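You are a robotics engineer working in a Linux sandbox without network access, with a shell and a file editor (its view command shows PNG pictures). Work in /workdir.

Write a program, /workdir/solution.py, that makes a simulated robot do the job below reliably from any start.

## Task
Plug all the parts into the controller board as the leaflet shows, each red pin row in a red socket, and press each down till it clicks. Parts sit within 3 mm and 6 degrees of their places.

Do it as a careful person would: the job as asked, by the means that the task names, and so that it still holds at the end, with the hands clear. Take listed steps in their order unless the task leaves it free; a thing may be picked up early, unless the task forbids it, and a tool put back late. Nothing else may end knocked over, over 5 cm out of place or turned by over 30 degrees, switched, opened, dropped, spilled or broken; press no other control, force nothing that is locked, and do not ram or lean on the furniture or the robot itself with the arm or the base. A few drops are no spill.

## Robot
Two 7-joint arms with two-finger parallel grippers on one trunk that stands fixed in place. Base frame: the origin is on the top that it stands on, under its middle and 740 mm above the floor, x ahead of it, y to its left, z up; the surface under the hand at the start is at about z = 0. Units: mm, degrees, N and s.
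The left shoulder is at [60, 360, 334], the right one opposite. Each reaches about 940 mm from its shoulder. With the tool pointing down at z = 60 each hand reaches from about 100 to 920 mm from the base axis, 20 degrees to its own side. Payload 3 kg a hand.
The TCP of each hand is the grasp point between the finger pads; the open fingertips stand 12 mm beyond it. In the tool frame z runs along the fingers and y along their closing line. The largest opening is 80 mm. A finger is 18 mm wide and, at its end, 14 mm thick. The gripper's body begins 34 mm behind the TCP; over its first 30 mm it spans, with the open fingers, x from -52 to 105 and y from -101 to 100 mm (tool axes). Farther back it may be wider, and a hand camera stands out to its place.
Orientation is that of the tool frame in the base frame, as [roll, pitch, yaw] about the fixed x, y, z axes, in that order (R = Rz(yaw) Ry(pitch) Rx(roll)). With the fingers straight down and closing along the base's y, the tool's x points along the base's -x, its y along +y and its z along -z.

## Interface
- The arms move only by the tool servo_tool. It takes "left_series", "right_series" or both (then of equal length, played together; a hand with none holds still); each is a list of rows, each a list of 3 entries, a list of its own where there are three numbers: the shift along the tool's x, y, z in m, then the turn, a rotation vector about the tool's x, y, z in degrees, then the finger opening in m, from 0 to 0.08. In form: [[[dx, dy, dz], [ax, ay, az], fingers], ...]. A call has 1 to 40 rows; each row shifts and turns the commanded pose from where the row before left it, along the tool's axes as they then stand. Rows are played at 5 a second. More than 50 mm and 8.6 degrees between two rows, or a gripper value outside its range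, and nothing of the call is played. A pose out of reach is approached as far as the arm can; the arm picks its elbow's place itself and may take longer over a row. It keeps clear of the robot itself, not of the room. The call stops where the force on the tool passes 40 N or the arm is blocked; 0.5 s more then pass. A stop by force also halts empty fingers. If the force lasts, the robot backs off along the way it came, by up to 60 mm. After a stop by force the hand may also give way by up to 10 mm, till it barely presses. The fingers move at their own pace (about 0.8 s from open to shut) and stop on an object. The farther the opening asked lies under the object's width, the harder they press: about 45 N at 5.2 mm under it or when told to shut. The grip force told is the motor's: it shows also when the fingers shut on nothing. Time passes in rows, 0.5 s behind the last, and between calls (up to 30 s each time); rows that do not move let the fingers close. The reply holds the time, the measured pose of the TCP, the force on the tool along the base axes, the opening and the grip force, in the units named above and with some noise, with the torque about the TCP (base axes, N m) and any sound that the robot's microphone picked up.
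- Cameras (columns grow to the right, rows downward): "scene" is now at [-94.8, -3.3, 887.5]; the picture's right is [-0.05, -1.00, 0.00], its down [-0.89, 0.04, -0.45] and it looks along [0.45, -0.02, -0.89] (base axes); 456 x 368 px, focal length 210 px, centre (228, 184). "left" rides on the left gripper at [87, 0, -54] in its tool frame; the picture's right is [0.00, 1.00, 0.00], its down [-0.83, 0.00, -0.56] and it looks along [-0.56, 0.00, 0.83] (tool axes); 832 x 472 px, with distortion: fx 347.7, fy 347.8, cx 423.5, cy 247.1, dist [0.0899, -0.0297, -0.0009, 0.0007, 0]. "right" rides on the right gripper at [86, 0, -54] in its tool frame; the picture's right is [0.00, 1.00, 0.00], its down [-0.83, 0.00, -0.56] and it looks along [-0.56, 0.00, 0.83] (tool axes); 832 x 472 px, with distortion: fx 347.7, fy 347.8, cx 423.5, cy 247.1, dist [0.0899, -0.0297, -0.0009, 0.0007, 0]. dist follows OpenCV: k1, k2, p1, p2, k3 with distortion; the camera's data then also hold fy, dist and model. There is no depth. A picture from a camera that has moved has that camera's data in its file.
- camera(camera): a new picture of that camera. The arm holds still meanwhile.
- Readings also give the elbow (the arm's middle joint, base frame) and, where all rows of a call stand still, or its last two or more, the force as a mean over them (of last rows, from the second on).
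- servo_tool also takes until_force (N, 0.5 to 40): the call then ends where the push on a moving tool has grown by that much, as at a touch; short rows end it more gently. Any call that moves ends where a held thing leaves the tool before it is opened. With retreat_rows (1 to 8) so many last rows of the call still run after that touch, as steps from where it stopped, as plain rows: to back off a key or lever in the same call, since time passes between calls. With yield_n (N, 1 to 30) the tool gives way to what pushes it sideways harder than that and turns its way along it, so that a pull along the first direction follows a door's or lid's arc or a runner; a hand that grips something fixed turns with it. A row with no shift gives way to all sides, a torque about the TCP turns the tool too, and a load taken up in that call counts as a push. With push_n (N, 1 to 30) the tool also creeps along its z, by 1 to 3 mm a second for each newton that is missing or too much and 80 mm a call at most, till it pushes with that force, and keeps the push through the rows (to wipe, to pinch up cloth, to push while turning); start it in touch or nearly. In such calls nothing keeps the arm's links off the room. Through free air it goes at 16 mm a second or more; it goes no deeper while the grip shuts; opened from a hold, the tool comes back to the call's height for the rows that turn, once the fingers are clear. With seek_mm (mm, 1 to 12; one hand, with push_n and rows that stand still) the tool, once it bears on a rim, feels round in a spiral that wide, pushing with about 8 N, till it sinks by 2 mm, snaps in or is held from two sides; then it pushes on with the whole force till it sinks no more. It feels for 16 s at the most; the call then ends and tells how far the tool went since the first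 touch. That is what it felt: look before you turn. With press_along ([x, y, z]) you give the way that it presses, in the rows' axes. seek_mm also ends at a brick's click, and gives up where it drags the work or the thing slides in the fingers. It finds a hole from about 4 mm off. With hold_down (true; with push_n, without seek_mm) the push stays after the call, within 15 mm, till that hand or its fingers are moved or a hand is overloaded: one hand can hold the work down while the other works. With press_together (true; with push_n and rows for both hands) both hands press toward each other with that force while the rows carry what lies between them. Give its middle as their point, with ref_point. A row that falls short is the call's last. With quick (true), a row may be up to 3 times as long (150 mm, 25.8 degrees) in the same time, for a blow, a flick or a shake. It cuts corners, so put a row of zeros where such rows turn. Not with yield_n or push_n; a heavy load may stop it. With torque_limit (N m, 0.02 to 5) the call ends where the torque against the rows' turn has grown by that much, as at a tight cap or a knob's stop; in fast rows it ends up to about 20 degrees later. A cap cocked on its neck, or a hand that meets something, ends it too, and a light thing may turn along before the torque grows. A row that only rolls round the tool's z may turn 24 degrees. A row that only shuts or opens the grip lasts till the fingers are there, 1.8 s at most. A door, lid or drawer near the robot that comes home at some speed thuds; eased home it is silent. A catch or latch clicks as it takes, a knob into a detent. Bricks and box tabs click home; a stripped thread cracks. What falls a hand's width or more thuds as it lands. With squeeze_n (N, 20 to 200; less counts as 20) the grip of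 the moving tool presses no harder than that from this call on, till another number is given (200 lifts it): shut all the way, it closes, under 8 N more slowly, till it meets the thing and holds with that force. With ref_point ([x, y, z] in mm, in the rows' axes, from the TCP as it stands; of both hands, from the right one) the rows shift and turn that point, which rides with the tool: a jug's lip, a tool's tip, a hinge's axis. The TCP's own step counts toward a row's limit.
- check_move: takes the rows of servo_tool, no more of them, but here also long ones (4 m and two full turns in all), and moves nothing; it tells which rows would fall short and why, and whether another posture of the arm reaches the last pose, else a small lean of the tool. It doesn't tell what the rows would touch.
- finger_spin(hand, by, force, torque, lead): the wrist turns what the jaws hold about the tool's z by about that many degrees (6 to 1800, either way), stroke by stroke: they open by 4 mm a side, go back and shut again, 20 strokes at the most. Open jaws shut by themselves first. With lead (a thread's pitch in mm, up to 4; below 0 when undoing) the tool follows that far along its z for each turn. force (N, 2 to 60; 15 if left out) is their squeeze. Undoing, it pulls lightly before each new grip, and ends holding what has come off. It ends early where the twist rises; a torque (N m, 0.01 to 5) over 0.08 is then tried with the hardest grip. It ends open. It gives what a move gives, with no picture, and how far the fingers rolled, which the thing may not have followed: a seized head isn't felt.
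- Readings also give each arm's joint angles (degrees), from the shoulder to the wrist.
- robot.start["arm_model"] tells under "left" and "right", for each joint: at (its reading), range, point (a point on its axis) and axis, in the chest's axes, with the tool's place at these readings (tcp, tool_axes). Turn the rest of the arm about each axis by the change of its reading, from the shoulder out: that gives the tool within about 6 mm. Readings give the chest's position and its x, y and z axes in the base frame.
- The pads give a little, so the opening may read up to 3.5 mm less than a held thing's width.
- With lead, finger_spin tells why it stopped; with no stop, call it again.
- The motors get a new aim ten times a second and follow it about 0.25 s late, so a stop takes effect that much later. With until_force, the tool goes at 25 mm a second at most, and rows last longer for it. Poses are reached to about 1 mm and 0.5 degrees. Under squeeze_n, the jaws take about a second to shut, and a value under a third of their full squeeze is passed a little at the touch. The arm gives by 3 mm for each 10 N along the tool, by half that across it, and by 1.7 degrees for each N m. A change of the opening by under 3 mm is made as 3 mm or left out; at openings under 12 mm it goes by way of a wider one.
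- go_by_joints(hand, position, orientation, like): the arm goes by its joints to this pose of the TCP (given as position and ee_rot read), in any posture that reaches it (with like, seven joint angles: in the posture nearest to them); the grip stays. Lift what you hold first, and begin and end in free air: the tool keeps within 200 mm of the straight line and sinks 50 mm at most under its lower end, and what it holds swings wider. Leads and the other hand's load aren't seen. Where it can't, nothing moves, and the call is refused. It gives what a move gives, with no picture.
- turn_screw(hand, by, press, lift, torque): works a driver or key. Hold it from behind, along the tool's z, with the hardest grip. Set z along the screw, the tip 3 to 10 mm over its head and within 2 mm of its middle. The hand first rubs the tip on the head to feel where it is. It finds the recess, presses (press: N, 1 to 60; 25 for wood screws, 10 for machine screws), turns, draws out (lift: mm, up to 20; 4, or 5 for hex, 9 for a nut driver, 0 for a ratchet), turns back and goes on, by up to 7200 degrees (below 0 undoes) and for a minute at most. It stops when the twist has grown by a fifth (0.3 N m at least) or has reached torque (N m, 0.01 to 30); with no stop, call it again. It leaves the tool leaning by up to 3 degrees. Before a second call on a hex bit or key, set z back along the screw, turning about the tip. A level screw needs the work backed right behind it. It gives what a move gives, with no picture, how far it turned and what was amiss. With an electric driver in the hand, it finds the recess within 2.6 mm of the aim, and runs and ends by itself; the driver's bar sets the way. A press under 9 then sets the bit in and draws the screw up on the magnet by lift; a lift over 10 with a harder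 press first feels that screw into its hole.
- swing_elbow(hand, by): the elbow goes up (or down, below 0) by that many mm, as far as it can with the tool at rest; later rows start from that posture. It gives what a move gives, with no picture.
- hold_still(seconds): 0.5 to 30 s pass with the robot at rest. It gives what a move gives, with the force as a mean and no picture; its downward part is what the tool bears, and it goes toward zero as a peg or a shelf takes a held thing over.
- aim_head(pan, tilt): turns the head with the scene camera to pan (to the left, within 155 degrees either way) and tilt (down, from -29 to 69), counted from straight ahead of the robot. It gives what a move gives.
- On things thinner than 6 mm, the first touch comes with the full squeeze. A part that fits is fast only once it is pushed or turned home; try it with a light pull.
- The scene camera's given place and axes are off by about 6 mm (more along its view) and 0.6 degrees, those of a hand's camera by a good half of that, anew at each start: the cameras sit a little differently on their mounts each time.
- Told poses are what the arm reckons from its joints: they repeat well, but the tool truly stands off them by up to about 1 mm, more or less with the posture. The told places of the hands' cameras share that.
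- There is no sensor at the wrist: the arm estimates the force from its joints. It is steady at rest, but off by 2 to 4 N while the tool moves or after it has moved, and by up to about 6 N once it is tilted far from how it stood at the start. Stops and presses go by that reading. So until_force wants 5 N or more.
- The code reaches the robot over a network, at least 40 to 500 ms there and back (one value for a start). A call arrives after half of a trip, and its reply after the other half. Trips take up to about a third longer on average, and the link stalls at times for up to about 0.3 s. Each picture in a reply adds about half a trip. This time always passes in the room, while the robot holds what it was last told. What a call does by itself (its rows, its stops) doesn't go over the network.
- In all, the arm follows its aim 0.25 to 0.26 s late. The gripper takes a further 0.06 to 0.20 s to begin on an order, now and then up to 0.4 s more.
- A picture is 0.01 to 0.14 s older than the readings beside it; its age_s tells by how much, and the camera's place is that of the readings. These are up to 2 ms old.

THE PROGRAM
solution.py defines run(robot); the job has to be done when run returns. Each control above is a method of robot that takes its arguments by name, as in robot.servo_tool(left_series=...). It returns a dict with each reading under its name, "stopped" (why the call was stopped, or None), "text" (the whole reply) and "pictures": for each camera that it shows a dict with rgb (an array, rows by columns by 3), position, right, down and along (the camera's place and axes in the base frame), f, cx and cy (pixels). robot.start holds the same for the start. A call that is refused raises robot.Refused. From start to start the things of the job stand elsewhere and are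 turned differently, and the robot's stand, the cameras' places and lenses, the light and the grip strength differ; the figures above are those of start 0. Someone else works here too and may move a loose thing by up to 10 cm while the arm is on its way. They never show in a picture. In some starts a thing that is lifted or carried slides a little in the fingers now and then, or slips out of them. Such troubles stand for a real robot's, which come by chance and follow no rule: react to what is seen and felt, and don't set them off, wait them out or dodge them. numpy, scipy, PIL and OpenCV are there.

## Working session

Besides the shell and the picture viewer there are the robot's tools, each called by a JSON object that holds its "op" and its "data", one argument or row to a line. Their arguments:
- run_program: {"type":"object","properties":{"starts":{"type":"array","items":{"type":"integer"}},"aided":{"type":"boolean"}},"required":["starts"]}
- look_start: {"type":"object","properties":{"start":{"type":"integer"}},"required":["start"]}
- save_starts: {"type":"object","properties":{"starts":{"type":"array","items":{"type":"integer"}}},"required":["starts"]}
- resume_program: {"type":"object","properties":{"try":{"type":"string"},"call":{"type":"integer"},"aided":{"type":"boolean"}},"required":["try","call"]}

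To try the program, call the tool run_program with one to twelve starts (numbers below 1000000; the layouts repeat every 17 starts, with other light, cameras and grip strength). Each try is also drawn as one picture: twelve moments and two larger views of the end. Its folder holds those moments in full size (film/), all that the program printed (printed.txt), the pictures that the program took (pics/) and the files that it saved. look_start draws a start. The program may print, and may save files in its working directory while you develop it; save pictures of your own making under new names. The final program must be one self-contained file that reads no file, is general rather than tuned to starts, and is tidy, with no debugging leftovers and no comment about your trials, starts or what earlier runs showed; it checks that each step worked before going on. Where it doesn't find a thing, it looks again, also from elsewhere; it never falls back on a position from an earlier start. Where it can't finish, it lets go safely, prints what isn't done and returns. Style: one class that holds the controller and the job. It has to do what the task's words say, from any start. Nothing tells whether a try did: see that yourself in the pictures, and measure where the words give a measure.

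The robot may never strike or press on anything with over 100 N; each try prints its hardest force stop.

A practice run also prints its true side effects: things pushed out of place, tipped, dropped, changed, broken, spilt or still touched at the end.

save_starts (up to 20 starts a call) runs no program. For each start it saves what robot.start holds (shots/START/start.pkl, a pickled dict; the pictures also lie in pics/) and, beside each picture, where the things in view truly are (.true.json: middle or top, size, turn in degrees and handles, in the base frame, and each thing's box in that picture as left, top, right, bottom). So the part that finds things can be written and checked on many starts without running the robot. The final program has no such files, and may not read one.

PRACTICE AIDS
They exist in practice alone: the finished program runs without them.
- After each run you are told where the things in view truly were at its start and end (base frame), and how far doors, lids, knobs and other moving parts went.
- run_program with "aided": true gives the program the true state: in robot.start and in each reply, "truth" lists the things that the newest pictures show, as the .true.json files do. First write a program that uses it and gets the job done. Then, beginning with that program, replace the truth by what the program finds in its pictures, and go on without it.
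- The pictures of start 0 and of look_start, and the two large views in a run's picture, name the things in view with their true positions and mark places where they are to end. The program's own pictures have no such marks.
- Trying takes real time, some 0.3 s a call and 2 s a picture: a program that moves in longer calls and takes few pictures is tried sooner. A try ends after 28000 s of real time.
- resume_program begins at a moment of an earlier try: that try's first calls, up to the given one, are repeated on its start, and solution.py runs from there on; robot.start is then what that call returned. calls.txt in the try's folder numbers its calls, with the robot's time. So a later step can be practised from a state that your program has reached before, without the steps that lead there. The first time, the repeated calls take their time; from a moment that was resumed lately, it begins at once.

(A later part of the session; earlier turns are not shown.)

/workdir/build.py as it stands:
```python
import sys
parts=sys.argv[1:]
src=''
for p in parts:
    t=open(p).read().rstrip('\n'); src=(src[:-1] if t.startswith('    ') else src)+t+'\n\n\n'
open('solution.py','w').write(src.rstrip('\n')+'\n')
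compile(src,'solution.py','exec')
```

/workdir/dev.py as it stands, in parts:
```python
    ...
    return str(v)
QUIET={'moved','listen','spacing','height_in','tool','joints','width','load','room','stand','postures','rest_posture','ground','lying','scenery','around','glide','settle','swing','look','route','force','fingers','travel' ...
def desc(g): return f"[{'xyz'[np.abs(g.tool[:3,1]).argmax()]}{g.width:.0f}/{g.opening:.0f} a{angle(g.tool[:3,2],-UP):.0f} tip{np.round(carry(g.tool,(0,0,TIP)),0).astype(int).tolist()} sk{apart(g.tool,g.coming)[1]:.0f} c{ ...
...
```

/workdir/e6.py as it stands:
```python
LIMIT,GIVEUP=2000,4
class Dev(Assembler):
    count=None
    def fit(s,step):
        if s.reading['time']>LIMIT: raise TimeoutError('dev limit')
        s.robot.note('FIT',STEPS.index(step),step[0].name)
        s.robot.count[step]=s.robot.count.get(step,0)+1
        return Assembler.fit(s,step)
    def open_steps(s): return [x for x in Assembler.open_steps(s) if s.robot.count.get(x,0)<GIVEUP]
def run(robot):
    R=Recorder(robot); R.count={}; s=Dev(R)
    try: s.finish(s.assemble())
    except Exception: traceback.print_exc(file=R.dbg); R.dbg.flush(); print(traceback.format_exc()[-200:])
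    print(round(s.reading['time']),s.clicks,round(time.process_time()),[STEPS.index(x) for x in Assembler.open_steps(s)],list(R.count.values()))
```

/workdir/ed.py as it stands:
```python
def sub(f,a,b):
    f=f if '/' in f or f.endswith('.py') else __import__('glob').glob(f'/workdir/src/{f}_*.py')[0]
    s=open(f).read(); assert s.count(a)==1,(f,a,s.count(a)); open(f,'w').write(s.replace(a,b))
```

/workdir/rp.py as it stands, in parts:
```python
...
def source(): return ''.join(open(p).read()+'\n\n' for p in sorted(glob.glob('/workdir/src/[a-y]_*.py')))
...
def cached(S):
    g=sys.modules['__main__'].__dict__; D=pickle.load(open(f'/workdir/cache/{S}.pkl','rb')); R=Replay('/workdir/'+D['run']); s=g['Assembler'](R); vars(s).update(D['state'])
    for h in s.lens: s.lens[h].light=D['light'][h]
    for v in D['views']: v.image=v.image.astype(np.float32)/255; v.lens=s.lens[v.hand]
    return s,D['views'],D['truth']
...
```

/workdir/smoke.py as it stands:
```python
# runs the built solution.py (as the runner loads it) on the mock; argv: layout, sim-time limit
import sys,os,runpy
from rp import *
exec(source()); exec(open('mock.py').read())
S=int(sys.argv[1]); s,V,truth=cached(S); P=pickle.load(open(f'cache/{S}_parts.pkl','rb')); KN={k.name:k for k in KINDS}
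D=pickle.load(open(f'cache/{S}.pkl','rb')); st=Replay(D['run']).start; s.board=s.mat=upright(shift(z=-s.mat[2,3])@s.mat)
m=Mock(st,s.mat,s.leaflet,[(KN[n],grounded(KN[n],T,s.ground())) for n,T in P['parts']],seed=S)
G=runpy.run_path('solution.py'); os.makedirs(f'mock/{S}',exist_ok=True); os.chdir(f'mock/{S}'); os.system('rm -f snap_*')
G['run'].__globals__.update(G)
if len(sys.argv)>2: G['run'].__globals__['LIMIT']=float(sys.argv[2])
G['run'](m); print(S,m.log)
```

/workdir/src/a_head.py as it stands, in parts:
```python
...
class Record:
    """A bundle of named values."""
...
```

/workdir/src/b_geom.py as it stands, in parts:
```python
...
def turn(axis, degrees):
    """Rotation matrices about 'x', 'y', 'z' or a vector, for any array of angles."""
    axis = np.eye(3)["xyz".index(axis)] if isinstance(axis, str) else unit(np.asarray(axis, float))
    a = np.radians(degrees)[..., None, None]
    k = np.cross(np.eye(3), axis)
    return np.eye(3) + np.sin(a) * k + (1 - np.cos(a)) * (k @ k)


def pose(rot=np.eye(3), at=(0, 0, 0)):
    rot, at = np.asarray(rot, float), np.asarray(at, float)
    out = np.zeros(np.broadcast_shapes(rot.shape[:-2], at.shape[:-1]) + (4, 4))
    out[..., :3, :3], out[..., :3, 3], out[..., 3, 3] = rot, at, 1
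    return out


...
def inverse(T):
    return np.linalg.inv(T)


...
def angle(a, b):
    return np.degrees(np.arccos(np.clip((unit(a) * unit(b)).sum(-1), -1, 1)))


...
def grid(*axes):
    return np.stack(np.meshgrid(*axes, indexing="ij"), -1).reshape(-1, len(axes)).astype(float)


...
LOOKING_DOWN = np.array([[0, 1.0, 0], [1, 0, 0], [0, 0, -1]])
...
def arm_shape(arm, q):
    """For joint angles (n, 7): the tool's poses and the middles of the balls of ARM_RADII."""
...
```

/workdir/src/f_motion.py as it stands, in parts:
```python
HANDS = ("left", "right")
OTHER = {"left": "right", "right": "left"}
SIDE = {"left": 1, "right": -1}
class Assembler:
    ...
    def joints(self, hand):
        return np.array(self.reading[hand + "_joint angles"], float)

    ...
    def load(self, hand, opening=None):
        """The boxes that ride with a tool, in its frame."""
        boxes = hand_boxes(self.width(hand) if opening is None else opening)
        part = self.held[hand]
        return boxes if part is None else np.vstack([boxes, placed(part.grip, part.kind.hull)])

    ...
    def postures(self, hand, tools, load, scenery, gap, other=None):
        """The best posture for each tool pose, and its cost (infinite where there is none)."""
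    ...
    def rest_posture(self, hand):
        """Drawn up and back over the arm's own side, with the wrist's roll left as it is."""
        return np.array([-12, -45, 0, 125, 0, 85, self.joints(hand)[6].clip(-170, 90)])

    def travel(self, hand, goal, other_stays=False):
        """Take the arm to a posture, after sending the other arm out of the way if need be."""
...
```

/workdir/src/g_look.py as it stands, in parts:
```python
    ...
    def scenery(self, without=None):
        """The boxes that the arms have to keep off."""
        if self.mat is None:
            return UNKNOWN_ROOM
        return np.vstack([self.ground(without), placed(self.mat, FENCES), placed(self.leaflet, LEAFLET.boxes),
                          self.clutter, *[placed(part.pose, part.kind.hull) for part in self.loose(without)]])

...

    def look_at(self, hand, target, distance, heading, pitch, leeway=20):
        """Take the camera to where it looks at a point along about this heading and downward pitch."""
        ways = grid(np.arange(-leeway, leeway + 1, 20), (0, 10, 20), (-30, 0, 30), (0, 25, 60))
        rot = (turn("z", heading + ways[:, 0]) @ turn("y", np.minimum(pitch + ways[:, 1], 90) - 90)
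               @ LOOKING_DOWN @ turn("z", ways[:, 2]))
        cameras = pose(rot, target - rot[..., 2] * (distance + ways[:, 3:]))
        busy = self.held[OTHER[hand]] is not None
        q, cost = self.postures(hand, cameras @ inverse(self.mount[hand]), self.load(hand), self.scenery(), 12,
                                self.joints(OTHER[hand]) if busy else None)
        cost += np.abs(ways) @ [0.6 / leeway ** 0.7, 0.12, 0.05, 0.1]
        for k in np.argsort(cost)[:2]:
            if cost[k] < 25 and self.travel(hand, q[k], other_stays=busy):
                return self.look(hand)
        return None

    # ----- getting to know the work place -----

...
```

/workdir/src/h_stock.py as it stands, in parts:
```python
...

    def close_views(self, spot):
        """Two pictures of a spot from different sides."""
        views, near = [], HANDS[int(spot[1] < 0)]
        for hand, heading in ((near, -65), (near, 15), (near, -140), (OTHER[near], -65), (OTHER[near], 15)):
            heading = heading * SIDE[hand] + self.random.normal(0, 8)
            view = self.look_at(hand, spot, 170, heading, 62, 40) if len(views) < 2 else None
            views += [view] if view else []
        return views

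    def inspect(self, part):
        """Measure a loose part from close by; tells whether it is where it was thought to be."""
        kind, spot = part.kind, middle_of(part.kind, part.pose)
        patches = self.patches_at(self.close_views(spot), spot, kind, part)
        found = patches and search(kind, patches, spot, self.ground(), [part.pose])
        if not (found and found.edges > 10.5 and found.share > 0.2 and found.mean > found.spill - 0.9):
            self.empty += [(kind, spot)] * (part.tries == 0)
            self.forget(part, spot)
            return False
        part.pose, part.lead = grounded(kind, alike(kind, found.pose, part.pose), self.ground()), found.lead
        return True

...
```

```bash
cd /workdir && PYTHONPATH=. python3 - <<'E'
from ed import sub
sub('h','''        for hand, heading in ((near, -65), (near, 15), (near, -140), (OTHER[near], -65), (OTHER[near], 15)):
            heading = heading * SIDE[hand] + self.random.normal(0, 8)
            view = self.look_at(hand, spot, 170, heading, 62, 40) if len(views) < 2 else None
''','''        for distance, hand, heading in product((170, 250), (near, OTHER[near]), (-65, 15, -140, 110)):
            heading = heading * SIDE[hand] + self.random.normal(0, 8)
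            view = self.look_at(hand, spot, distance, heading, 62, 40) if len(views) < 2 else None
''')
sub('a','from functools import cache\n','from functools import cache\nfrom itertools import product\n')
E
cat > t41.py <<'E'
from rp import *
exec(source())
np.set_printoptions(suppress=True,linewidth=200,precision=1)
s,V,truth=cached(29)
for h in HANDS: s.reading={**s.reading,h+'_joint angles':s.rest_posture(h).tolist()}
def trav(hand,q,other_stays=False): s.last=(hand,q); return True
s.travel=trav
def look(hand):
    T=arm_shape(s.arms[hand],s.last[1][None])[0][0]@s.mount[hand]; return Record(hand=hand,pose=T,q=s.last[1])
s.look=look
for spot in ((154,282),(180,287),(111,-236),(215,381),(138,-239),(103,-205),(167,-508),(191,464),(183,-26),(120,-130),(500,300),(560,-300),(300,-560),(480,0)):
    p=np.array([*spot,8.]); print(spot,[(v.hand[0],int(np.linalg.norm(v.pose[:3,3]-p)),v.pose[:3,2].round(1).tolist(),v.q[[3,4,5]].round().tolist()) for v in s.close_views(p)])
E
python3 t41.py
```

```text
(154, 282) [('r', 310, [-0.4, 0.2, -0.9], [124.0, -25.0, 30.0])]
(180, 287) [('r', 170, [0.1, 0.1, -1.0], [88.0, -0.0, 59.0]), ('r', 170, [0.1, 0.1, -1.0], [93.0, 20.0, 55.0])]
(111, -236) []
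(215, 381) [('l', 170, [0.1, -0.1, -1.0], [169.0, -72.0, 92.0]), ('l', 170, [0.1, 0.0, -1.0], [169.0, -74.0, 95.0])]
(138, -239) [('l', 170, [0.1, -0.0, -1.0], [117.0, 17.0, 34.0]), ('l', 170, [0.1, -0.1, -1.0], [116.0, 14.0, 35.0])]
(103, -205) [('r', 170, [0.1, 0.1, -1.0], [169.0, -72.0, 92.0]), ('r', 170, [0.1, -0.0, -1.0], [170.0, 72.0, 88.0])]
(167, -508) [('r', 170, [0.1, 0.1, -1.0], [167.0, -71.0, 87.0]), ('r', 170, [0.1, -0.0, -1.0], [170.0, -3.0, 45.0])]
(191, 464) [('l', 170, [0.1, -0.1, -1.0], [168.0, -70.0, 86.0]), ('l', 170, [0.1, 0.0, -1.0], [169.0, -68.0, 82.0])]
(183, -26) [('r', 170, [0.2, 0.4, -0.9], [160.0, -2.0, 25.0]), ('r', 170, [0.3, -0.1, -1.0], [161.0, 43.0, 24.0])]
(120, -130) [('r', 170, [0.1, 0.1, -1.0], [165.0, 22.0, 44.0]), ('r', 170, [0.4, -0.1, -0.9], [170.0, 16.0, 35.0])]
(500, 300) [('l', 170, [0.2, -0.4, -0.9], [145.0, -8.0, 28.0]), ('l', 170, [0.5, 0.1, -0.9], [144.0, 6.0, 30.0])]
(560, -300) [('r', 170, [0.3, 0.4, -0.9], [133.0, -7.0, 33.0]), ('r', 170, [0.5, -0.1, -0.9], [132.0, 4.0, 35.0])]
(300, -560) [('r', 170, [0.1, 0.5, -0.9], [158.0, -11.0, 35.0]), ('r', 170, [0.5, -0.1, -0.9], [168.0, -12.0, 23.0])]
(480, 0) [('l', 170, [0.2, -0.4, -0.9], [130.0, -35.0, 28.0]), ('l', 170, [0.4, 0.2, -0.9], [125.0, 6.0, 34.0])]
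```

```bash
cd /workdir && cat > /tmp/p4.py <<'E'
from ed import sub
import glob
def cutout(f,a,b,new):
    f=glob.glob(f'/workdir/src/{f}_*.py')[0]; s=open(f).read(); i=s.index(a); j=s.index(b,i); open(f,'w').write(s[:i]+new+s[j:])
cutout('g','    def look_at(','    # ----- getting to know','''    def look_from(self, hands, target, ways, costs):
        """A picture of a point, or None, by the cheapest of the ways: heading, downward pitch, roll, distance."""
        rot = turn("z", ways[:, 0]) @ turn("y", np.minimum(ways[:, 1], 90) - 90) @ LOOKING_DOWN @ turn("z", ways[:, 2])
        cameras, offers = pose(rot, target - rot[..., 2] * ways[:, 3:]), []
        for hand in hands:
            busy = self.held[OTHER[hand]] is not None
            q, cost = self.postures(hand, cameras @ inverse(self.mount[hand]), self.load(hand), self.scenery(), 12,
                                    self.joints(OTHER[hand]) if busy else None)
            offers += [(cost[k] + costs[k], hand, q[k], busy) for k in np.argsort(cost + costs)[:2]]
        for cost, hand, q, busy in sorted(offers, key=lambda offer: offer[0]):
            if cost < 25 and self.travel(hand, q, other_stays=busy):
                return self.look(hand)
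        return None

    def look_at(self, hand, target, distance, heading, pitch, leeway=20):
        """Take the camera to where it looks at a point along about this heading and downward pitch."""
        ways = grid(np.arange(-leeway, leeway + 1, 20), (0, 10, 20), (-30, 0, 30), (0, 25, 60))
        return self.look_from([hand], target, ways + [heading, pitch, 0, distance],
                              np.abs(ways) @ [0.6 / leeway ** 0.7, 0.12, 0.05, 0.1])

    def close_views(self, spot):
        """Two pictures of a spot from different sides."""
        ways = grid(np.arange(0, 360, 40) + self.random.uniform(0, 40), (58, 76), range(0, 360, 45), (170, 240))
        costs, views = (ways[:, 1] - 58) / 15 + (ways[:, 3] - 170) / 15, []
        for _ in range(2):
            view = self.look_from(HANDS, spot, ways, costs)
            if view:
                views.append(view)
                along = (turn("z", ways[:, 0]) @ turn("y", ways[:, 1]))[..., 0]
                costs = costs + np.maximum(42 - angle(along, view.pose[:3, 2]), 0) / 4
        return views

''')
cutout('h','    def close_views(','    def inspect(','')
sub('a','from itertools import product\n','')
E
PYTHONPATH=. python3 /tmp/p4.py; export OMP_NUM_THREADS=1 OPENBLAS_NUM_THREADS=1; time python3 t41.py
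```

```text
(154, 282) [('l', 170, [-0.4, -0.4, -0.8], [157.0, 20.0, 66.0]), ('l', 170, [-0.1, 0.5, -0.8], [151.0, -2.0, 70.0])]
(180, 287) [('l', 170, [-0.2, -0.5, -0.8], [160.0, 29.0, 65.0]), ('l', 170, [-0.0, 0.5, -0.8], [150.0, -12.0, 70.0])]
(111, -236) [('r', 170, [-0.5, 0.2, -0.8], [156.0, 16.0, 66.0]), ('r', 170, [0.1, -0.5, -0.8], [163.0, 2.0, 57.0])]
(215, 381) [('l', 170, [-0.5, 0.2, -0.8], [159.0, 13.0, 58.0]), ('l', 170, [0.1, -0.5, -0.8], [162.0, 18.0, 57.0])]
(138, -239) [('r', 170, [-0.5, 0.2, -0.8], [155.0, 17.0, 67.0]), ('r', 170, [0.0, -0.5, -0.8], [161.0, 8.0, 58.0])]
(103, -205) [('r', 170, [0.1, -0.5, -0.8], [159.0, 10.0, 58.0]), ('r', 170, [-0.5, 0.2, -0.8], [156.0, 24.0, 65.0])]
(167, -508) [('r', 170, [-0.4, -0.4, -0.8], [159.0, -17.0, 58.0]), ('r', 170, [0.2, 0.5, -0.8], [153.0, 6.0, 62.0])]
(191, 464) [('l', 170, [-0.5, 0.3, -0.8], [157.0, -5.0, 59.0]), ('l', 170, [-0.0, -0.5, -0.8], [156.0, 0.0, 60.0])]
(183, -26) [('r', 170, [-0.1, 0.5, -0.8], [154.0, 34.0, 38.0]), ('l', 170, [-0.1, -0.5, -0.8], [148.0, 29.0, 35.0])]
(120, -130) [('r', 170, [-0.3, -0.4, -0.8], [156.0, 36.0, 57.0]), ('r', 170, [-0.2, 0.5, -0.8], [164.0, 42.0, 51.0])]
(500, 300) [('l', 170, [0.5, -0.1, -0.8], [148.0, 0.0, 24.0]), ('l', 170, [-0.5, -0.1, -0.8], [122.0, 37.0, 64.0])]
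(560, -300) [('r', 170, [0.5, 0.0, -0.8], [136.0, 2.0, 29.0]), ('r', 170, [-0.3, -0.5, -0.8], [111.0, 9.0, 61.0])]
(300, -560) [('r', 170, [-0.3, -0.4, -0.8], [151.0, -9.0, 46.0]), ('r', 170, [0.5, -0.1, -0.8], [160.0, 36.0, 38.0])]
(480, 0) [('r', 170, [0.5, 0.0, -0.8], [127.0, -2.0, 33.0]), ('l', 170, [-0.3, 0.5, -0.8], [96.0, -40.0, 76.0])]
real	0m7.579s
user	0m7.443s
sys	0m0.120s
```

```bash
cd /workdir && export OMP_NUM_THREADS=1 OPENBLAS_NUM_THREADS=1; sed -i "s/QUIET={'moved',/QUIET={'look_from','moved',/" dev.py; python3 build.py src/[a-y]_*.py dev.py e6.py && (timeout 570 python3 smoke.py 27 2000 > /tmp/s18.txt 2>&1 & timeout 570 python3 smoke.py 29 2000 > /tmp/s23.txt 2>&1; wait); for f in /tmp/s18.txt /tmp/s23.txt; do sed "s/('snap'[^)]*)[^)]*),* *//g" $f | tail -c 600; done; grep -h "SETBACK" mock/27/dbg.txt mock/29/dbg.txt | cut -c1-120
```

```text
All parts are plugged in.
998 14 341 [] [1, 1, 1, 1, 1, 1, 1, 1, 1, 1, 1, 1, 2, 1]
27 [('short', np.float64(276.51206658007567)), ]
All parts are plugged in.
1026 14 349 [] [1, 1, 1, 1, 1, 2, 1, 1, 1, 1, 1, 1, 1, 1]
29 []
 607  837.0   fit SETBACK it has to be laid down where the fingers have more room
 282  382.7   fit SETBACK it has to be laid down where the fingers have more room
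```

{"op": "run_program", "data": {
  "starts": [41,42,43,44,45,46,47,48,49,50,51,52]
}}

```text
start 41: the program ran to its end; ended at 2070 s after 1095 calls; force stops 2, the hardest at 51 N; side effects: none; picture: runs/017_start41/film.png
truly, at the start (base frame, mm): stepper driver middle [472.0, 200.0, 10.0], turned -179.0 degrees; processor module middle [303.0, 268.0, 20.0], turned -90.0 degrees; display module middle [247.0, 262.0, 22.0], turned -90.0 degrees; heater relay middle [415.0, -150.0, 28.0], turned -90.0 degrees; red fuse middle [490.0, 70.0, 2.0], turned -141.0 degrees; blue fuse middle [482.0, -99.0, 2.0], turned -124.0 degrees; controller leaflet middle [624.0, 34.0, 133.0], turned -88.0 degrees; controller board middle [333.0, 40.0, 27.0], turned -90.0 degrees; controller kit board middle [333.0, 40.0, 10.0], turned -90.0 degrees
truly, at the end (base frame, mm): stepper driver middle [412.0, -157.0, 49.0], turned -87.0 degrees; stepper driver middle [492.0, -8.0, 7.0], turned -179.0 degrees; stepper driver middle [409.0, -87.0, 49.0], turned -86.0 degrees; stepper driver middle [411.0, -122.0, 48.0], turned -87.0 degrees; processor module middle [369.0, -66.0, 48.0], turned -88.0 degrees; card reader middle [371.0, -120.0, 47.0], turned -88.0 degrees; display module middle [326.0, -86.0, 55.0], turned -88.0 degrees; heater relay middle [415.0, -208.0, 53.0], turned -88.0 degrees; red fuse middle [371.0, -139.0, 47.0], turned 99.0 degrees; blue fuse middle [374.0, -184.0, 51.0], turned -88.0 degrees; long terminal plug middle [299.0, -152.0, 22.0], turned -90.0 degrees; short terminal plug middle [353.0, -276.0, 9.0], turned 146.0 degrees; short terminal plug middle [244.0, -279.0, 7.0], turned 73.0 degrees; menu knob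 middle [246.0, -152.0, 27.0], turned -90.0 degrees; controller board middle [366.0, -134.0, 43.0], turned -88.0 degrees; controller kit board middle [333.0, 40.0, 10.0], turned -90.0 degrees
~^^^^^^
  File "solution.py", line 2121, in fit
    if s.reading['time']>LIMIT: raise TimeoutError('dev limit')
                                ^^^^^^^^^^^^^^^^^^^^^^^^^^^^^^^
TimeoutError: dev limit

2070 8 524 [0, 9, 10, 11, 12, 13] [4, 1, 1, 1, 1, 2, 1, 1, 3, 4]

start 42: the program ran to its end; ended at 1704 s after 1092 calls; force stops 2, the hardest at 40 N; side effects: none; picture: runs/017_start42/film.png
truly, at the start (base frame, mm): stepper driver middle [452.0, 6.0, 17.0], turned 43.0 degrees; display module middle [207.0, 160.0, 16.0], turned 123.0 degrees; heater relay middle [415.0, -200.0, 28.0], turned -90.0 degrees; controller leaflet middle [614.0, 3.0, 133.0], turned -91.0 degrees; yellow duster middle [513.0, -482.0, 23.0], its own corners [[556.0, -460.0, 1.0], [473.0, -383.0, 1.0], [529.0, -432.0, 31.0], [515.0, -568.0, 1.0]], 21% lying open; controller board middle [333.0, -10.0, 27.0], turned -90.0 degrees; controller kit board middle [333.0, -10.0, 10.0], turned -90.0 degrees
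truly, at the end (base frame, mm): stepper driver middle [378.0, -36.0, 37.0], turned -90.0 degrees; stepper driver middle [378.0, 69.0, 37.0], turned -90.0 degrees; stepper driver middle [378.0, 35.0, 38.0], turned -90.0 degrees; stepper driver middle [378.0, 0.0, 37.0], turned -89.0 degrees; processor module middle [339.0, 58.0, 33.0], turned -90.0 degrees; card reader middle [339.0, 3.0, 32.0], turned -90.0 degrees; display module middle [295.0, 39.0, 34.0], turned -90.0 degrees; heater relay middle [378.0, -86.0, 41.0], turned -89.0 degrees; red fuse middle [339.0, -33.0, 35.0], turned -90.0 degrees; blue fuse middle [339.0, -61.0, 35.0], turned 92.0 degrees; long terminal plug middle [292.0, -59.0, 35.0], turned -90.0 degrees; short terminal plug middle [292.0, -95.0, 35.0], turned -90.0 degrees; short terminal plug middle [339.0, -94.0, 35.0], turned 90.0 degrees; menu knob middle [292.0, -21.0, 40.0], turned -91.0 degrees
All parts are plugged in.
1704 14 406 [] [1, 2, 1, 1, 1, 3, 2, 1, 3, 2, 1, 1, 1, 1]

start 43: the program did not end by itself; ended at 79 s after 41 calls; force stops 0; side effects: none; picture: runs/017_start43/film.png
truly, at the start (base frame, mm): stepper driver middle [388.0, 476.0, 7.0], turned 54.0 degrees; stepper driver middle [439.0, 261.0, 17.0], turned 170.0 degrees; stepper driver middle [353.0, 340.0, 24.0], turned -90.0 degrees; processor module middle [303.0, 368.0, 20.0], turned -90.0 degrees; display module middle [247.0, 362.0, 22.0], turned -90.0 degrees; heater relay middle [415.0, -50.0, 28.0], turned -90.0 degrees; red fuse middle [429.0, 156.0, 12.0], turned 35.0 degrees; blue fuse middle [480.0, 0.0, 2.0], turned 29.0 degrees; controller leaflet middle [632.0, 134.0, 133.0], turned -89.0 degrees; controller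 board middle [333.0, 140.0, 27.0], turned -90.0 degrees; controller kit board middle [333.0, 140.0, 10.0], turned -90.0 degrees; yellow duster middle [513.0, -332.0, 23.0], its own corners [[556.0, -310.0, 1.0], [474.0, -233.0, 1.0], [529.0, -282.0, 31.0], [515.0, -418.0, 1.0]], 21% lying open
truly, at the end (base frame, mm): stepper driver middle [388.0, 476.0, 7.0], turned 54.0 degrees; stepper driver middle [439.0, 261.0, 17.0], turned 170.0 degrees; stepper driver middle [353.0, 340.0, 24.0], turned -90.0 degrees; processor module middle [303.0, 368.0, 20.0], turned -90.0 degrees; card reader middle [415.0, -115.0, 19.0], turned 0.0 degrees; display module middle [247.0, 362.0, 22.0], turned -90.0 degrees; heater relay middle [415.0, -50.0, 28.0], turned -90.0 degrees; red fuse middle [429.0, 156.0, 12.0], turned 35.0 degrees; blue fuse middle [480.0, 0.0, 2.0], turned 29.0 degrees; short terminal plug middle [375.0, -180.0, 7.0], turned -135.0 degrees; menu knob middle [245.0, -52.0, 27.0], turned -90.0 degrees; yellow duster middle [513.0, -332.0, 23.0], its own corners [[556.0, -310.0, 1.0], [474.0, -233.0, 1.0], [529.0, -282.0, 31.0], [515.0, -418.0, 1.0]], 21% lying open; controller leaflet middle [632.0, 134.0, 133.0], turned -89.0 degrees; controller board middle [333.0, 140.0, 27.0], turned -90.0 degrees; controller kit board middle [333.0, 140.0, 10.0], turned -90.0 degrees

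start 44: the program ran to its end; ended at 1567 s after 976 calls; force stops 3, the hardest at 40 N; side effects: none; picture: runs/017_start44/film.png
truly, at the start (base frame, mm): stepper driver middle [422.0, 346.0, 11.0], turned -176.0 degrees; stepper driver middle [438.0, 182.0, 7.0], turned -26.0 degrees; display module middle [197.0, 262.0, 22.0], turned -90.0 degrees; heater relay middle [365.0, -150.0, 28.0], turned -90.0 degrees; red fuse middle [418.0, 36.0, 2.0], turned -180.0 degrees; controller leaflet middle [577.0, 29.0, 133.0], turned -91.0 degrees
truly, at the end (base frame, mm): stepper driver middle [328.0, 50.0, 37.0], turned -90.0 degrees; stepper driver middle [328.0, 120.0, 37.0], turned -90.0 degrees; stepper driver middle [328.0, 85.0, 37.0], turned -90.0 degrees; stepper driver middle [328.0, 15.0, 37.0], turned -90.0 degrees; processor module middle [289.0, 108.0, 33.0], turned -90.0 degrees; card reader middle [289.0, 54.0, 32.0], turned -90.0 degrees; display module middle [245.0, 90.0, 34.0], turned -90.0 degrees; heater relay middle [327.0, -36.0, 42.0], turned -90.0 degrees; red fuse middle [289.0, 18.0, 35.0], turned 89.0 degrees; blue fuse middle [288.0, -10.0, 35.0], turned -90.0 degrees; long terminal plug middle [241.0, -8.0, 36.0], turned -91.0 degrees; short terminal plug middle [288.0, -44.0, 35.0], turned 89.0 degrees; short terminal plug middle [241.0, -44.0, 36.0], turned 89.0 degrees; menu knob middle [241.0, 30.0, 40.0], turned -90.0 degrees
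All parts are plugged in.
1567 14 378 [] [1, 1, 1, 1, 1, 1, 1, 1, 1, 1, 1, 2, 1, 3]

start 45: the program did not end by itself; ended at 57 s after 40 calls; force stops 0; side effects: none; picture: runs/017_start45/film.png
truly, at the start (base frame, mm): stepper driver middle [411.0, 140.0, 24.0], turned -90.0 degrees; stepper driver middle [449.0, 81.0, 17.0], turned -87.0 degrees; processor module middle [303.0, 168.0, 20.0], turned -90.0 degrees; display module middle [247.0, 162.0, 22.0], turned -90.0 degrees; blue fuse middle [489.0, -200.0, 2.0], turned 146.0 degrees; controller leaflet middle [620.0, -55.0, 133.0], turned -87.0 degrees; controller board middle [333.0, -60.0, 27.0], turned -90.0 degrees
truly, at the end (base frame, mm): stepper driver middle [275.0, 282.0, 7.0], turned 174.0 degrees; stepper driver middle [411.0, 140.0, 24.0], turned -90.0 degrees; stepper driver middle [378.0, 257.0, 14.0], turned 175.0 degrees; stepper driver middle [449.0, 81.0, 17.0], turned -87.0 degrees; processor module middle [303.0, 168.0, 20.0], turned -90.0 degrees; card reader middle [464.0, -350.0, 11.0], turned 122.0 degrees; display module middle [247.0, 162.0, 22.0], turned -90.0 degrees; heater relay middle [439.0, -198.0, 23.0], turned -13.0 degrees; red fuse middle [390.0, -199.0, 12.0], turned -165.0 degrees; blue fuse middle [489.0, -200.0, 2.0], turned 146.0 degrees; long terminal plug middle [299.0, -253.0, 22.0], turned -90.0 degrees; short terminal plug middle [293.0, -423.0, 7.0], turned 71.0 degrees; menu knob middle [245.0, -252.0, 27.0], turned -90.0 degrees; controller leaflet middle [620.0, -55.0, 133.0], turned -87.0 degrees; yellow duster middle [513.0, -532.0, 23.0], its own corners [[556.0, -510.0, 1.0], [473.0, -433.0, 1.0], [529.0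, -482.0, 31.0], [515.0, -618.0, 1.0]], 21% lying open; controller board middle [333.0, -60.0, 27.0], turned -90.0 degrees

start 46: the program ran to its end; ended at 2070 s after 1075 calls; force stops 0; side effects: none; picture: runs/017_start46/film.png
truly, at the start (base frame, mm): stepper driver middle [453.0, 368.0, 9.0], turned 59.0 degrees; stepper driver middle [411.0, 240.0, 24.0], turned -90.0 degrees; stepper driver middle [468.0, 205.0, 11.0], turned -173.0 degrees; card reader middle [415.0, -215.0, 19.0], turned 0.0 degrees; display module middle [247.0, 262.0, 22.0], turned -90.0 degrees; heater relay middle [415.0, -150.0, 28.0], turned -90.0 degrees; long terminal plug middle [299.0, -153.0, 22.0], turned -90.0 degrees; controller leaflet middle [618.0, 50.0, 133.0], turned -91.0 degrees; controller board middle [333.0, 40.0, 27.0], turned -90.0 degrees; controller kit board middle [333.0, 40.0, 10.0], turned -90.0 degrees
truly, at the end (base frame, mm): stepper driver middle [378.0, 84.0, 37.0], turned -90.0 degrees; stepper driver middle [378.0, 50.0, 37.0], turned -90.0 degrees; stepper driver middle [378.0, 15.0, 37.0], turned -90.0 degrees; card reader middle [339.0, 54.0, 32.0], turned -90.0 degrees; display module middle [295.0, 90.0, 35.0], turned -90.0 degrees; heater relay middle [377.0, -36.0, 41.0], turned -91.0 degrees; red fuse middle [339.0, 18.0, 35.0], turned 92.0 degrees; blue fuse middle [339.0, -10.0, 35.0], turned -90.0 degrees; long terminal plug middle [292.0, -8.0, 35.0], turned -90.0 degrees; short terminal plug middle [292.0, -45.0, 35.0], turned -90.0 degrees; short terminal plug middle [339.0, -45.0, 35.0], turned 89.0 degrees; menu knob middle [245.0, -152.0, 27.0], turned -90.0 degrees; controller board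 middle [334.0, 40.0, 27.0], turned -90.0 degrees; controller kit board middle [333.0, 40.0, 10.0], turned -90.0 degrees; controller leaflet middle [618.0, 50.0, 133.0], turned -91.0 degrees
~^^^^^^
  File "solution.py", line 2121, in fit
    if s.reading['time']>LIMIT: raise TimeoutError('dev limit')
                                ^^^^^^^^^^^^^^^^^^^^^^^^^^^^^^^
TimeoutError: dev limit

2070 12 768 [5, 13] [1, 1, 1, 1, 1, 4, 1, 1, 2, 1, 1, 1, 1]

start 47: the program did not end by itself; ended at 72 s after 40 calls; force stops 0; side effects: none; picture: runs/017_start47/film.png
truly, at the start (base frame, mm): stepper driver middle [476.0, 190.0, 11.0], turned 179.0 degrees; stepper driver middle [419.0, 352.0, 12.0], turned 88.0 degrees; processor module middle [303.0, 268.0, 20.0], turned -90.0 degrees; display module middle [211.0, 213.0, 17.0], turned -56.0 degrees; heater relay middle [415.0, -150.0, 28.0], turned -90.0 degrees; controller leaflet middle [626.0, 21.0, 133.0], turned -88.0 degrees; controller board middle [333.0, 40.0, 27.0], turned -90.0 degrees; controller kit board middle [333.0, 40.0, 10.0], turned -90.0 degrees
truly, at the end (base frame, mm): stepper driver middle [369.0, 368.0, 7.0], turned -77.0 degrees; stepper driver middle [476.0, 190.0, 11.0], turned 179.0 degrees; stepper driver middle [419.0, 352.0, 12.0], turned 88.0 degrees; stepper driver middle [353.0, 240.0, 24.0], turned -90.0 degrees; processor module middle [303.0, 268.0, 20.0], turned -90.0 degrees; card reader middle [415.0, -215.0, 19.0], turned 0.0 degrees; display module middle [211.0, 213.0, 17.0], turned -56.0 degrees; heater relay middle [415.0, -150.0, 28.0], turned -90.0 degrees; red fuse middle [454.0, -119.0, 12.0], turned -1.0 degrees; blue fuse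 middle [355.0, -182.0, 22.0], turned -90.0 degrees; long terminal plug middle [299.0, -153.0, 22.0], turned -90.0 degrees; short terminal plug middle [360.0, -300.0, 7.0], turned 88.0 degrees; short terminal plug middle [232.0, -305.0, 7.0], turned 39.0 degrees; menu knob middle [245.0, -152.0, 27.0], turned -90.0 degrees; controller leaflet middle [626.0, 21.0, 133.0], turned -88.0 degrees; yellow duster middle [513.0, -432.0, 23.0], its own corners [[556.0, -410.0, 1.0], [473.0, -333.0, 1.0], [529.0, -382.0, 31.0], [515.0, -518.0, 1.0]], 21% lying open

start 48: the program did not end by itself; ended at 58 s after 40 calls; force stops 0; side effects: none; picture: runs/017_start48/film.png
truly, at the start (base frame, mm): stepper driver middle [446.0, -17.0, 17.0], turned 83.0 degrees; processor module middle [303.0, 68.0, 20.0], turned -90.0 degrees; card reader middle [473.0, -473.0, 6.0], turned 97.0 degrees; display module middle [247.0, 62.0, 22.0], turned -90.0 degrees; heater relay middle [451.0, -299.0, 23.0], turned 13.0 degrees; red fuse middle [457.0, -181.0, 12.0], turned 67.0 degrees; blue fuse middle [386.0, -302.0, 12.0], turned -154.0 degrees; long terminal plug middle [299.0, -353.0, 22.0], turned -90.0 degrees; short terminal plug middle [381.0, -479.0, 7.0], turned 120.0 degrees; controller leaflet middle [621.0, -176.0, 133.0], turned -89.0 degrees; yellow duster middle [513.0, -632.0, 23.0], its own corners [[556.0, -610.0, 1.0], [474.0, -533.0, 1.0], [529.0, -582.0, 31.0], [515.0, -718.0, 1.0]], 21% lying open; controller board middle [333.0, -160.0, 27.0], turned -90.0 degrees; controller kit board middle [333.0, -160.0, 10.0], turned -90.0 degrees
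truly, at the end (base frame, mm): stepper driver middle [446.0, -17.0, 17.0], turned 83.0 degrees; stepper driver middle [448.0, 144.0, 17.0], turned -156.0 degrees; stepper driver middle [353.0, 40.0, 24.0], turned -90.0 degrees; processor module middle [303.0, 68.0, 20.0], turned -90.0 degrees; card reader middle [473.0, -473.0, 6.0], turned 97.0 degrees; display module middle [247.0, 62.0, 22.0], turned -90.0 degrees; heater relay middle [451.0, -299.0, 23.0], turned 13.0 degrees; red fuse middle [457.0, -181.0, 12.0], turned 67.0 degrees; blue fuse middle [386.0, -302.0, 12.0], turned -154.0 degrees; long terminal plug middle [299.0, -353.0, 22.0], turned -90.0 degrees; short terminal plug middle [381.0, -479.0, 7.0], turned 120.0 degrees; menu knob middle [245.0, -352.0, 27.0], turned -90.0 degrees; controller leaflet middle [621.0, -176.0, 133.0], turned -89.0 degrees; yellow duster middle [513.0, -632.0, 23.0], its own corners [[556.0, -610.0, 1.0], [474.0, -533.0, 1.0], [529.0, -582.0, 31.0], [515.0, -718.0, 1.0]], 21% lying open; controller board middle [333.0, -160.0, 27.0], turned -90.0 degrees; controller kit board middle [333.0, -160.0, 10.0], turned -90.0 degrees

start 49: the program ran to its end; ended at 2016 s after 1008 calls; force stops 1, the hardest at 40 N; side effects: none; picture: runs/017_start49/film.png
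truly, at the start (base frame, mm): stepper driver middle [450.0, 379.0, 7.0], turned 123.0 degrees; stepper driver middle [437.0, 184.0, 17.0], turned -3.0 degrees; card reader middle [459.0, -256.0, 11.0], turned 134.0 degrees; display module middle [247.0, 262.0, 22.0], turned -90.0 degrees; heater relay middle [481.0, -101.0, 13.0], turned 22.0 degrees; controller leaflet middle [628.0, 22.0, 133.0], turned -89.0 degrees; controller board middle [333.0, 40.0, 27.0], turned -90.0 degrees; controller kit board middle [333.0, 40.0, 10.0], turned -90.0 degrees; yellow duster middle [513.0, -432.0, 23.0], its own corners [[556.0, -410.0, 1.0], [474.0, -333.0, 1.0], [529.0, -382.0, 31.0], [515.0, -518.0, 1.0]], 21% lying open
truly, at the end (base frame, mm): stepper driver middle [378.0, 15.0, 37.0], turned -90.0 degrees; stepper driver middle [378.0, 49.0, 38.0], turned -91.0 degrees; stepper driver middle [378.0, 84.0, 37.0], turned -90.0 degrees; processor module middle [339.0, 107.0, 33.0], turned -89.0 degrees; card reader middle [339.0, 53.0, 32.0], turned -90.0 degrees; display module middle [295.0, 89.0, 35.0], turned -90.0 degrees; heater relay middle [378.0, -37.0, 41.0], turned -90.0 degrees; red fuse middle [339.0, 17.0, 35.0], turned -90.0 degrees; blue fuse middle [339.0, -11.0, 35.0], turned -90.0 degrees; long terminal plug middle [299.0, -152.0, 22.0], turned -90.0 degrees; short terminal plug middle [294.0, -100.0, 18.0], turned 91.0 degrees; short terminal plug middle [339.0, -45.0, 36.0], turned 90.0 degrees; menu knob middle [245.0, -152.0, 27.0], turned -90.0 degrees; controller board middle [334.0, 39.0, 27.0], turned -90.0 degrees; controller kit board middle [333.0, 40.0, 10.0], turned -90.0 degrees; controller leaflet middle [628.0, 22.0, 133.0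], turned -89.0 degrees
~^^^^^^
  File "solution.py", line 2121, in fit
    if s.reading['time']>LIMIT: raise TimeoutError('dev limit')
                                ^^^^^^^^^^^^^^^^^^^^^^^^^^^^^^^
TimeoutError: dev limit

2015 11 592 [11, 12, 13] [1, 1, 1, 2, 1, 1, 1, 1, 4, 1, 1, 1]

start 50: the program did not end by itself; ended at 61 s after 40 calls; force stops 0; side effects: none; picture: runs/017_start50/film.png
truly, at the start (base frame, mm): stepper driver middle [411.0, 295.0, 24.0], turned -90.0 degrees; stepper driver middle [459.0, 198.0, 15.0], turned 1.0 degrees; processor module middle [303.0, 268.0, 20.0], turned -90.0 degrees; card reader middle [496.0, -234.0, 6.0], turned -87.0 degrees; display module middle [193.0, 219.0, 13.0], turned -90.0 degrees; heater relay middle [415.0, -150.0, 28.0], turned -90.0 degrees; red fuse middle [423.0, -94.0, 12.0], turned 116.0 degrees; blue fuse middle [485.0, -172.0, 2.0], turned 77.0 degrees; controller leaflet middle [625.0, 28.0, 133.0], turned -90.0 degrees; yellow duster middle [513.0, -432.0, 23.0], its own corners [[556.0, -410.0, 1.0], [474.0, -333.0, 1.0], [529.0, -382.0, 31.0], [515.0, -518.0, 1.0]], 21% lying open; controller board middle [333.0, 40.0, 27.0], turned -90.0 degrees; controller kit board middle [333.0, 40.0, 10.0], turned -90.0 degrees
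truly, at the end (base frame, mm): stepper driver middle [411.0, 295.0, 24.0], turned -90.0 degrees; stepper driver middle [346.0, 183.0, 17.0], turned 78.0 degrees; stepper driver middle [319.0, 357.0, 9.0], turned 107.0 degrees; stepper driver middle [459.0, 198.0, 15.0], turned 1.0 degrees; processor module middle [303.0, 268.0, 20.0], turned -90.0 degrees; card reader middle [496.0, -234.0, 6.0], turned -87.0 degrees; display module middle [193.0, 219.0, 13.0], turned -90.0 degrees; heater relay middle [415.0, -150.0, 28.0], turned -90.0 degrees; red fuse middle [423.0, -94.0, 12.0], turned 116.0 degrees; blue fuse middle [485.0, -172.0, 2.0], turned 77.0 degrees; long terminal plug middle [299.0, -152.0, 22.0], turned -90.0 degrees; short terminal plug middle [352.0, -299.0, 7.0], turned -80.0 degrees; short terminal plug middle [248.0, -286.0, 8.0], turned 169.0 degrees; menu knob middle [245.0, -152.0, 27.0], turned -90.0 degrees; controller leaflet middle [625.0, 28.0, 133.0], turned -90.0 degrees; yellow duster middle [513.0, -432.0, 23.0], its own corners [[556.0, -410.0, 1.0], [474.0, -333.0, 1.0], [529.0, -382.0, 31.0], [515.0, -518.0, 1.0]], 21% lying open

start 51: the program did not end by itself; ended at 833 s after 470 calls; force stops 1, the hardest at 40 N; side effects: none; picture: runs/017_start51/film.png
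truly, at the start (base frame, mm): stepper driver middle [492.0, 163.0, 7.0], turned 45.0 degrees; processor module middle [303.0, 268.0, 20.0], turned -90.0 degrees; display module middle [247.0, 262.0, 22.0], turned -90.0 degrees; heater relay middle [478.0, -93.0, 13.0], turned -171.0 degrees; long terminal plug middle [198.0, -121.0, 13.0], turned -6.0 degrees; controller leaflet middle [612.0, 46.0, 133.0], turned -89.0 degrees; yellow duster middle [513.0, -432.0, 23.0], its own corners [[556.0, -410.0, 1.0], [473.0, -333.0, 1.0], [529.0, -382.0, 31.0], [515.0, -518.0, 1.0]], 21% lying open
truly, at the end (base frame, mm): stepper driver middle [378.0, 50.0, 37.0], turned -90.0 degrees; stepper driver middle [377.0, 120.0, 37.0], turned -91.0 degrees; stepper driver middle [378.0, 15.0, 37.0], turned -90.0 degrees; stepper driver middle [377.0, 85.0, 38.0], turned -90.0 degrees; processor module middle [303.0, 268.0, 19.0], turned -90.0 degrees; card reader middle [356.0, 76.0, 34.0], turned 112.0 degrees; display module middle [247.0, 262.0, 21.0], turned -90.0 degrees; heater relay middle [478.0, -93.0, 13.0], turned -171.0 degrees; red fuse middle [425.0, -102.0, 12.0], turned -87.0 degrees; blue fuse middle [395.0, -95.0, 12.0], turned 157.0 degrees; long terminal plug middle [197.0, -121.0, 12.0], turned -6.0 degrees; short terminal plug middle [365.0, -353.0, 7.0], turned 165.0 degrees; short terminal plug middle [281.0, -305.0, 7.0], turned 118.0 degrees; menu knob middle [245.0, -152.0, 27.0], turned -90.0 degrees; yellow duster middle [513.0, -432.0, 23.0], its own corners [[556.0, -410.0, 1.0], [473.0, -333.0, 1.0], [529.0, -382.0, 31.0], [515.0, -518.0, 1.0]], 21% lying open; controller leaflet middle [612.0, 46.0, 133.0], turned -89.0 degrees

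start 52: the program ran to its end; ended at 2036 s after 1016 calls; force stops 5, the hardest at 40 N; side effects: none; picture: runs/017_start52/film.png
truly, at the start (base frame, mm): stepper driver middle [474.0, 310.0, 7.0], turned -151.0 degrees; stepper driver middle [411.0, 240.0, 24.0], turned -90.0 degrees; stepper driver middle [414.0, 181.0, 17.0], turned -20.0 degrees; processor module middle [303.0, 268.0, 20.0], turned -90.0 degrees; display module middle [247.0, 262.0, 22.0], turned -90.0 degrees; heater relay middle [415.0, -150.0, 28.0], turned -90.0 degrees; controller leaflet middle [614.0, 41.0, 133.0], turned -91.0 degrees; controller board middle [333.0, 40.0, 27.0], turned -90.0 degrees; yellow duster middle [513.0, -432.0, 23.0], its own corners [[556.0, -410.0, 1.0], [473.0, -333.0, 1.0], [529.0, -382.0, 31.0], [515.0, -518.0, 1.0]], 21% lying open; controller kit board middle [333.0, 40.0, 10.0], turned -90.0 degrees
truly, at the end (base frame, mm): stepper driver middle [378.0, 15.0, 37.0], turned -90.0 degrees; stepper driver middle [378.0, 50.0, 37.0], turned -90.0 degrees; stepper driver middle [378.0, 85.0, 37.0], turned -90.0 degrees; processor module middle [339.0, 109.0, 33.0], turned -90.0 degrees; card reader middle [344.0, 44.0, 30.0], turned -86.0 degrees; display module middle [295.0, 90.0, 34.0], turned -90.0 degrees; heater relay middle [377.0, -36.0, 42.0], turned -90.0 degrees; red fuse middle [484.0, -90.0, 2.0], turned 44.0 degrees; blue fuse middle [374.0, -150.0, 21.0], turned -90.0 degrees; long terminal plug middle [299.0, -153.0, 22.0], turned -90.0 degrees; short terminal plug middle [327.0, -306.0, 7.0], turned -35.0 degrees; short terminal plug middle [153.0, -186.0, 7.0], turned -50.0 degrees; menu knob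 middle [245.0, -152.0, 27.0], turned -90.0 degrees; controller board middle [334.0, 40.0, 27.0], turned -90.0 degrees; controller kit board middle [333.0, 40.0, 10.0], turned -90.0 degrees; controller leaflet middle [614.0, 41.0, 133.0], turned -91.0 degrees
~^^^^^^
  File "solution.py", line 2121, in fit
    if s.reading['time']>LIMIT: raise TimeoutError('dev limit')
                                ^^^^^^^^^^^^^^^^^^^^^^^^^^^^^^^
TimeoutError: dev limit

2035 7 941 [4, 8, 9, 10, 11, 12, 13] [1, 1, 1, 1, 4, 1, 1, 1, 2]
```

```bash
cd /workdir; for s in 43 45 51; do echo == $s; cat runs/017_start$s/printed.txt | tail -5; tail -n 3 runs/017_start$s/dbg.txt | cut -c1-150; ls runs/017_start$s | tr '\n' ' '; done; free -m; cat /sys/fs/cgroup/memory.max /sys/fs/cgroup/memory.events /sys/fs/cgroup/memory.peak 2>/dev/null; dmesg 2>/dev/null | tail -5
```

```text
== 43
  19   36.1   calibrate left -> [view view view] (6.4)
  35   67.2   calibrate right -> [view view view] (4.8)
  41   77.9  get_bearings 0 -> [view view view view view view] (20.3)
calls.pkl calls.txt dbg.txt film film.png pics printed.txt snaps.pkl solution.py == 45
  18   25.7   calibrate left -> [view view view] (5.6)
  34   48.6   calibrate right -> [view view view] (5.4)
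  40   57.1  get_bearings 0 -> [view view view view view view] (20.6)
calls.pkl calls.txt dbg.txt film film.png pics printed.txt snaps.pkl solution.py == 51
 448  798.0      calibrate left -> [view view view] (4.4)
 464  823.2      calibrate right -> [view view view] (4.3)
 470  832.3     get_bearings -> [view view view view view view] (16.0)
calls.pkl calls.txt dbg.txt film film.png pics printed.txt snaps.pkl solution.py                total        used        free      shared  buff/cache   available
Mem:            3984         353        3468          13         387        3631
Swap:              0           0           0
```

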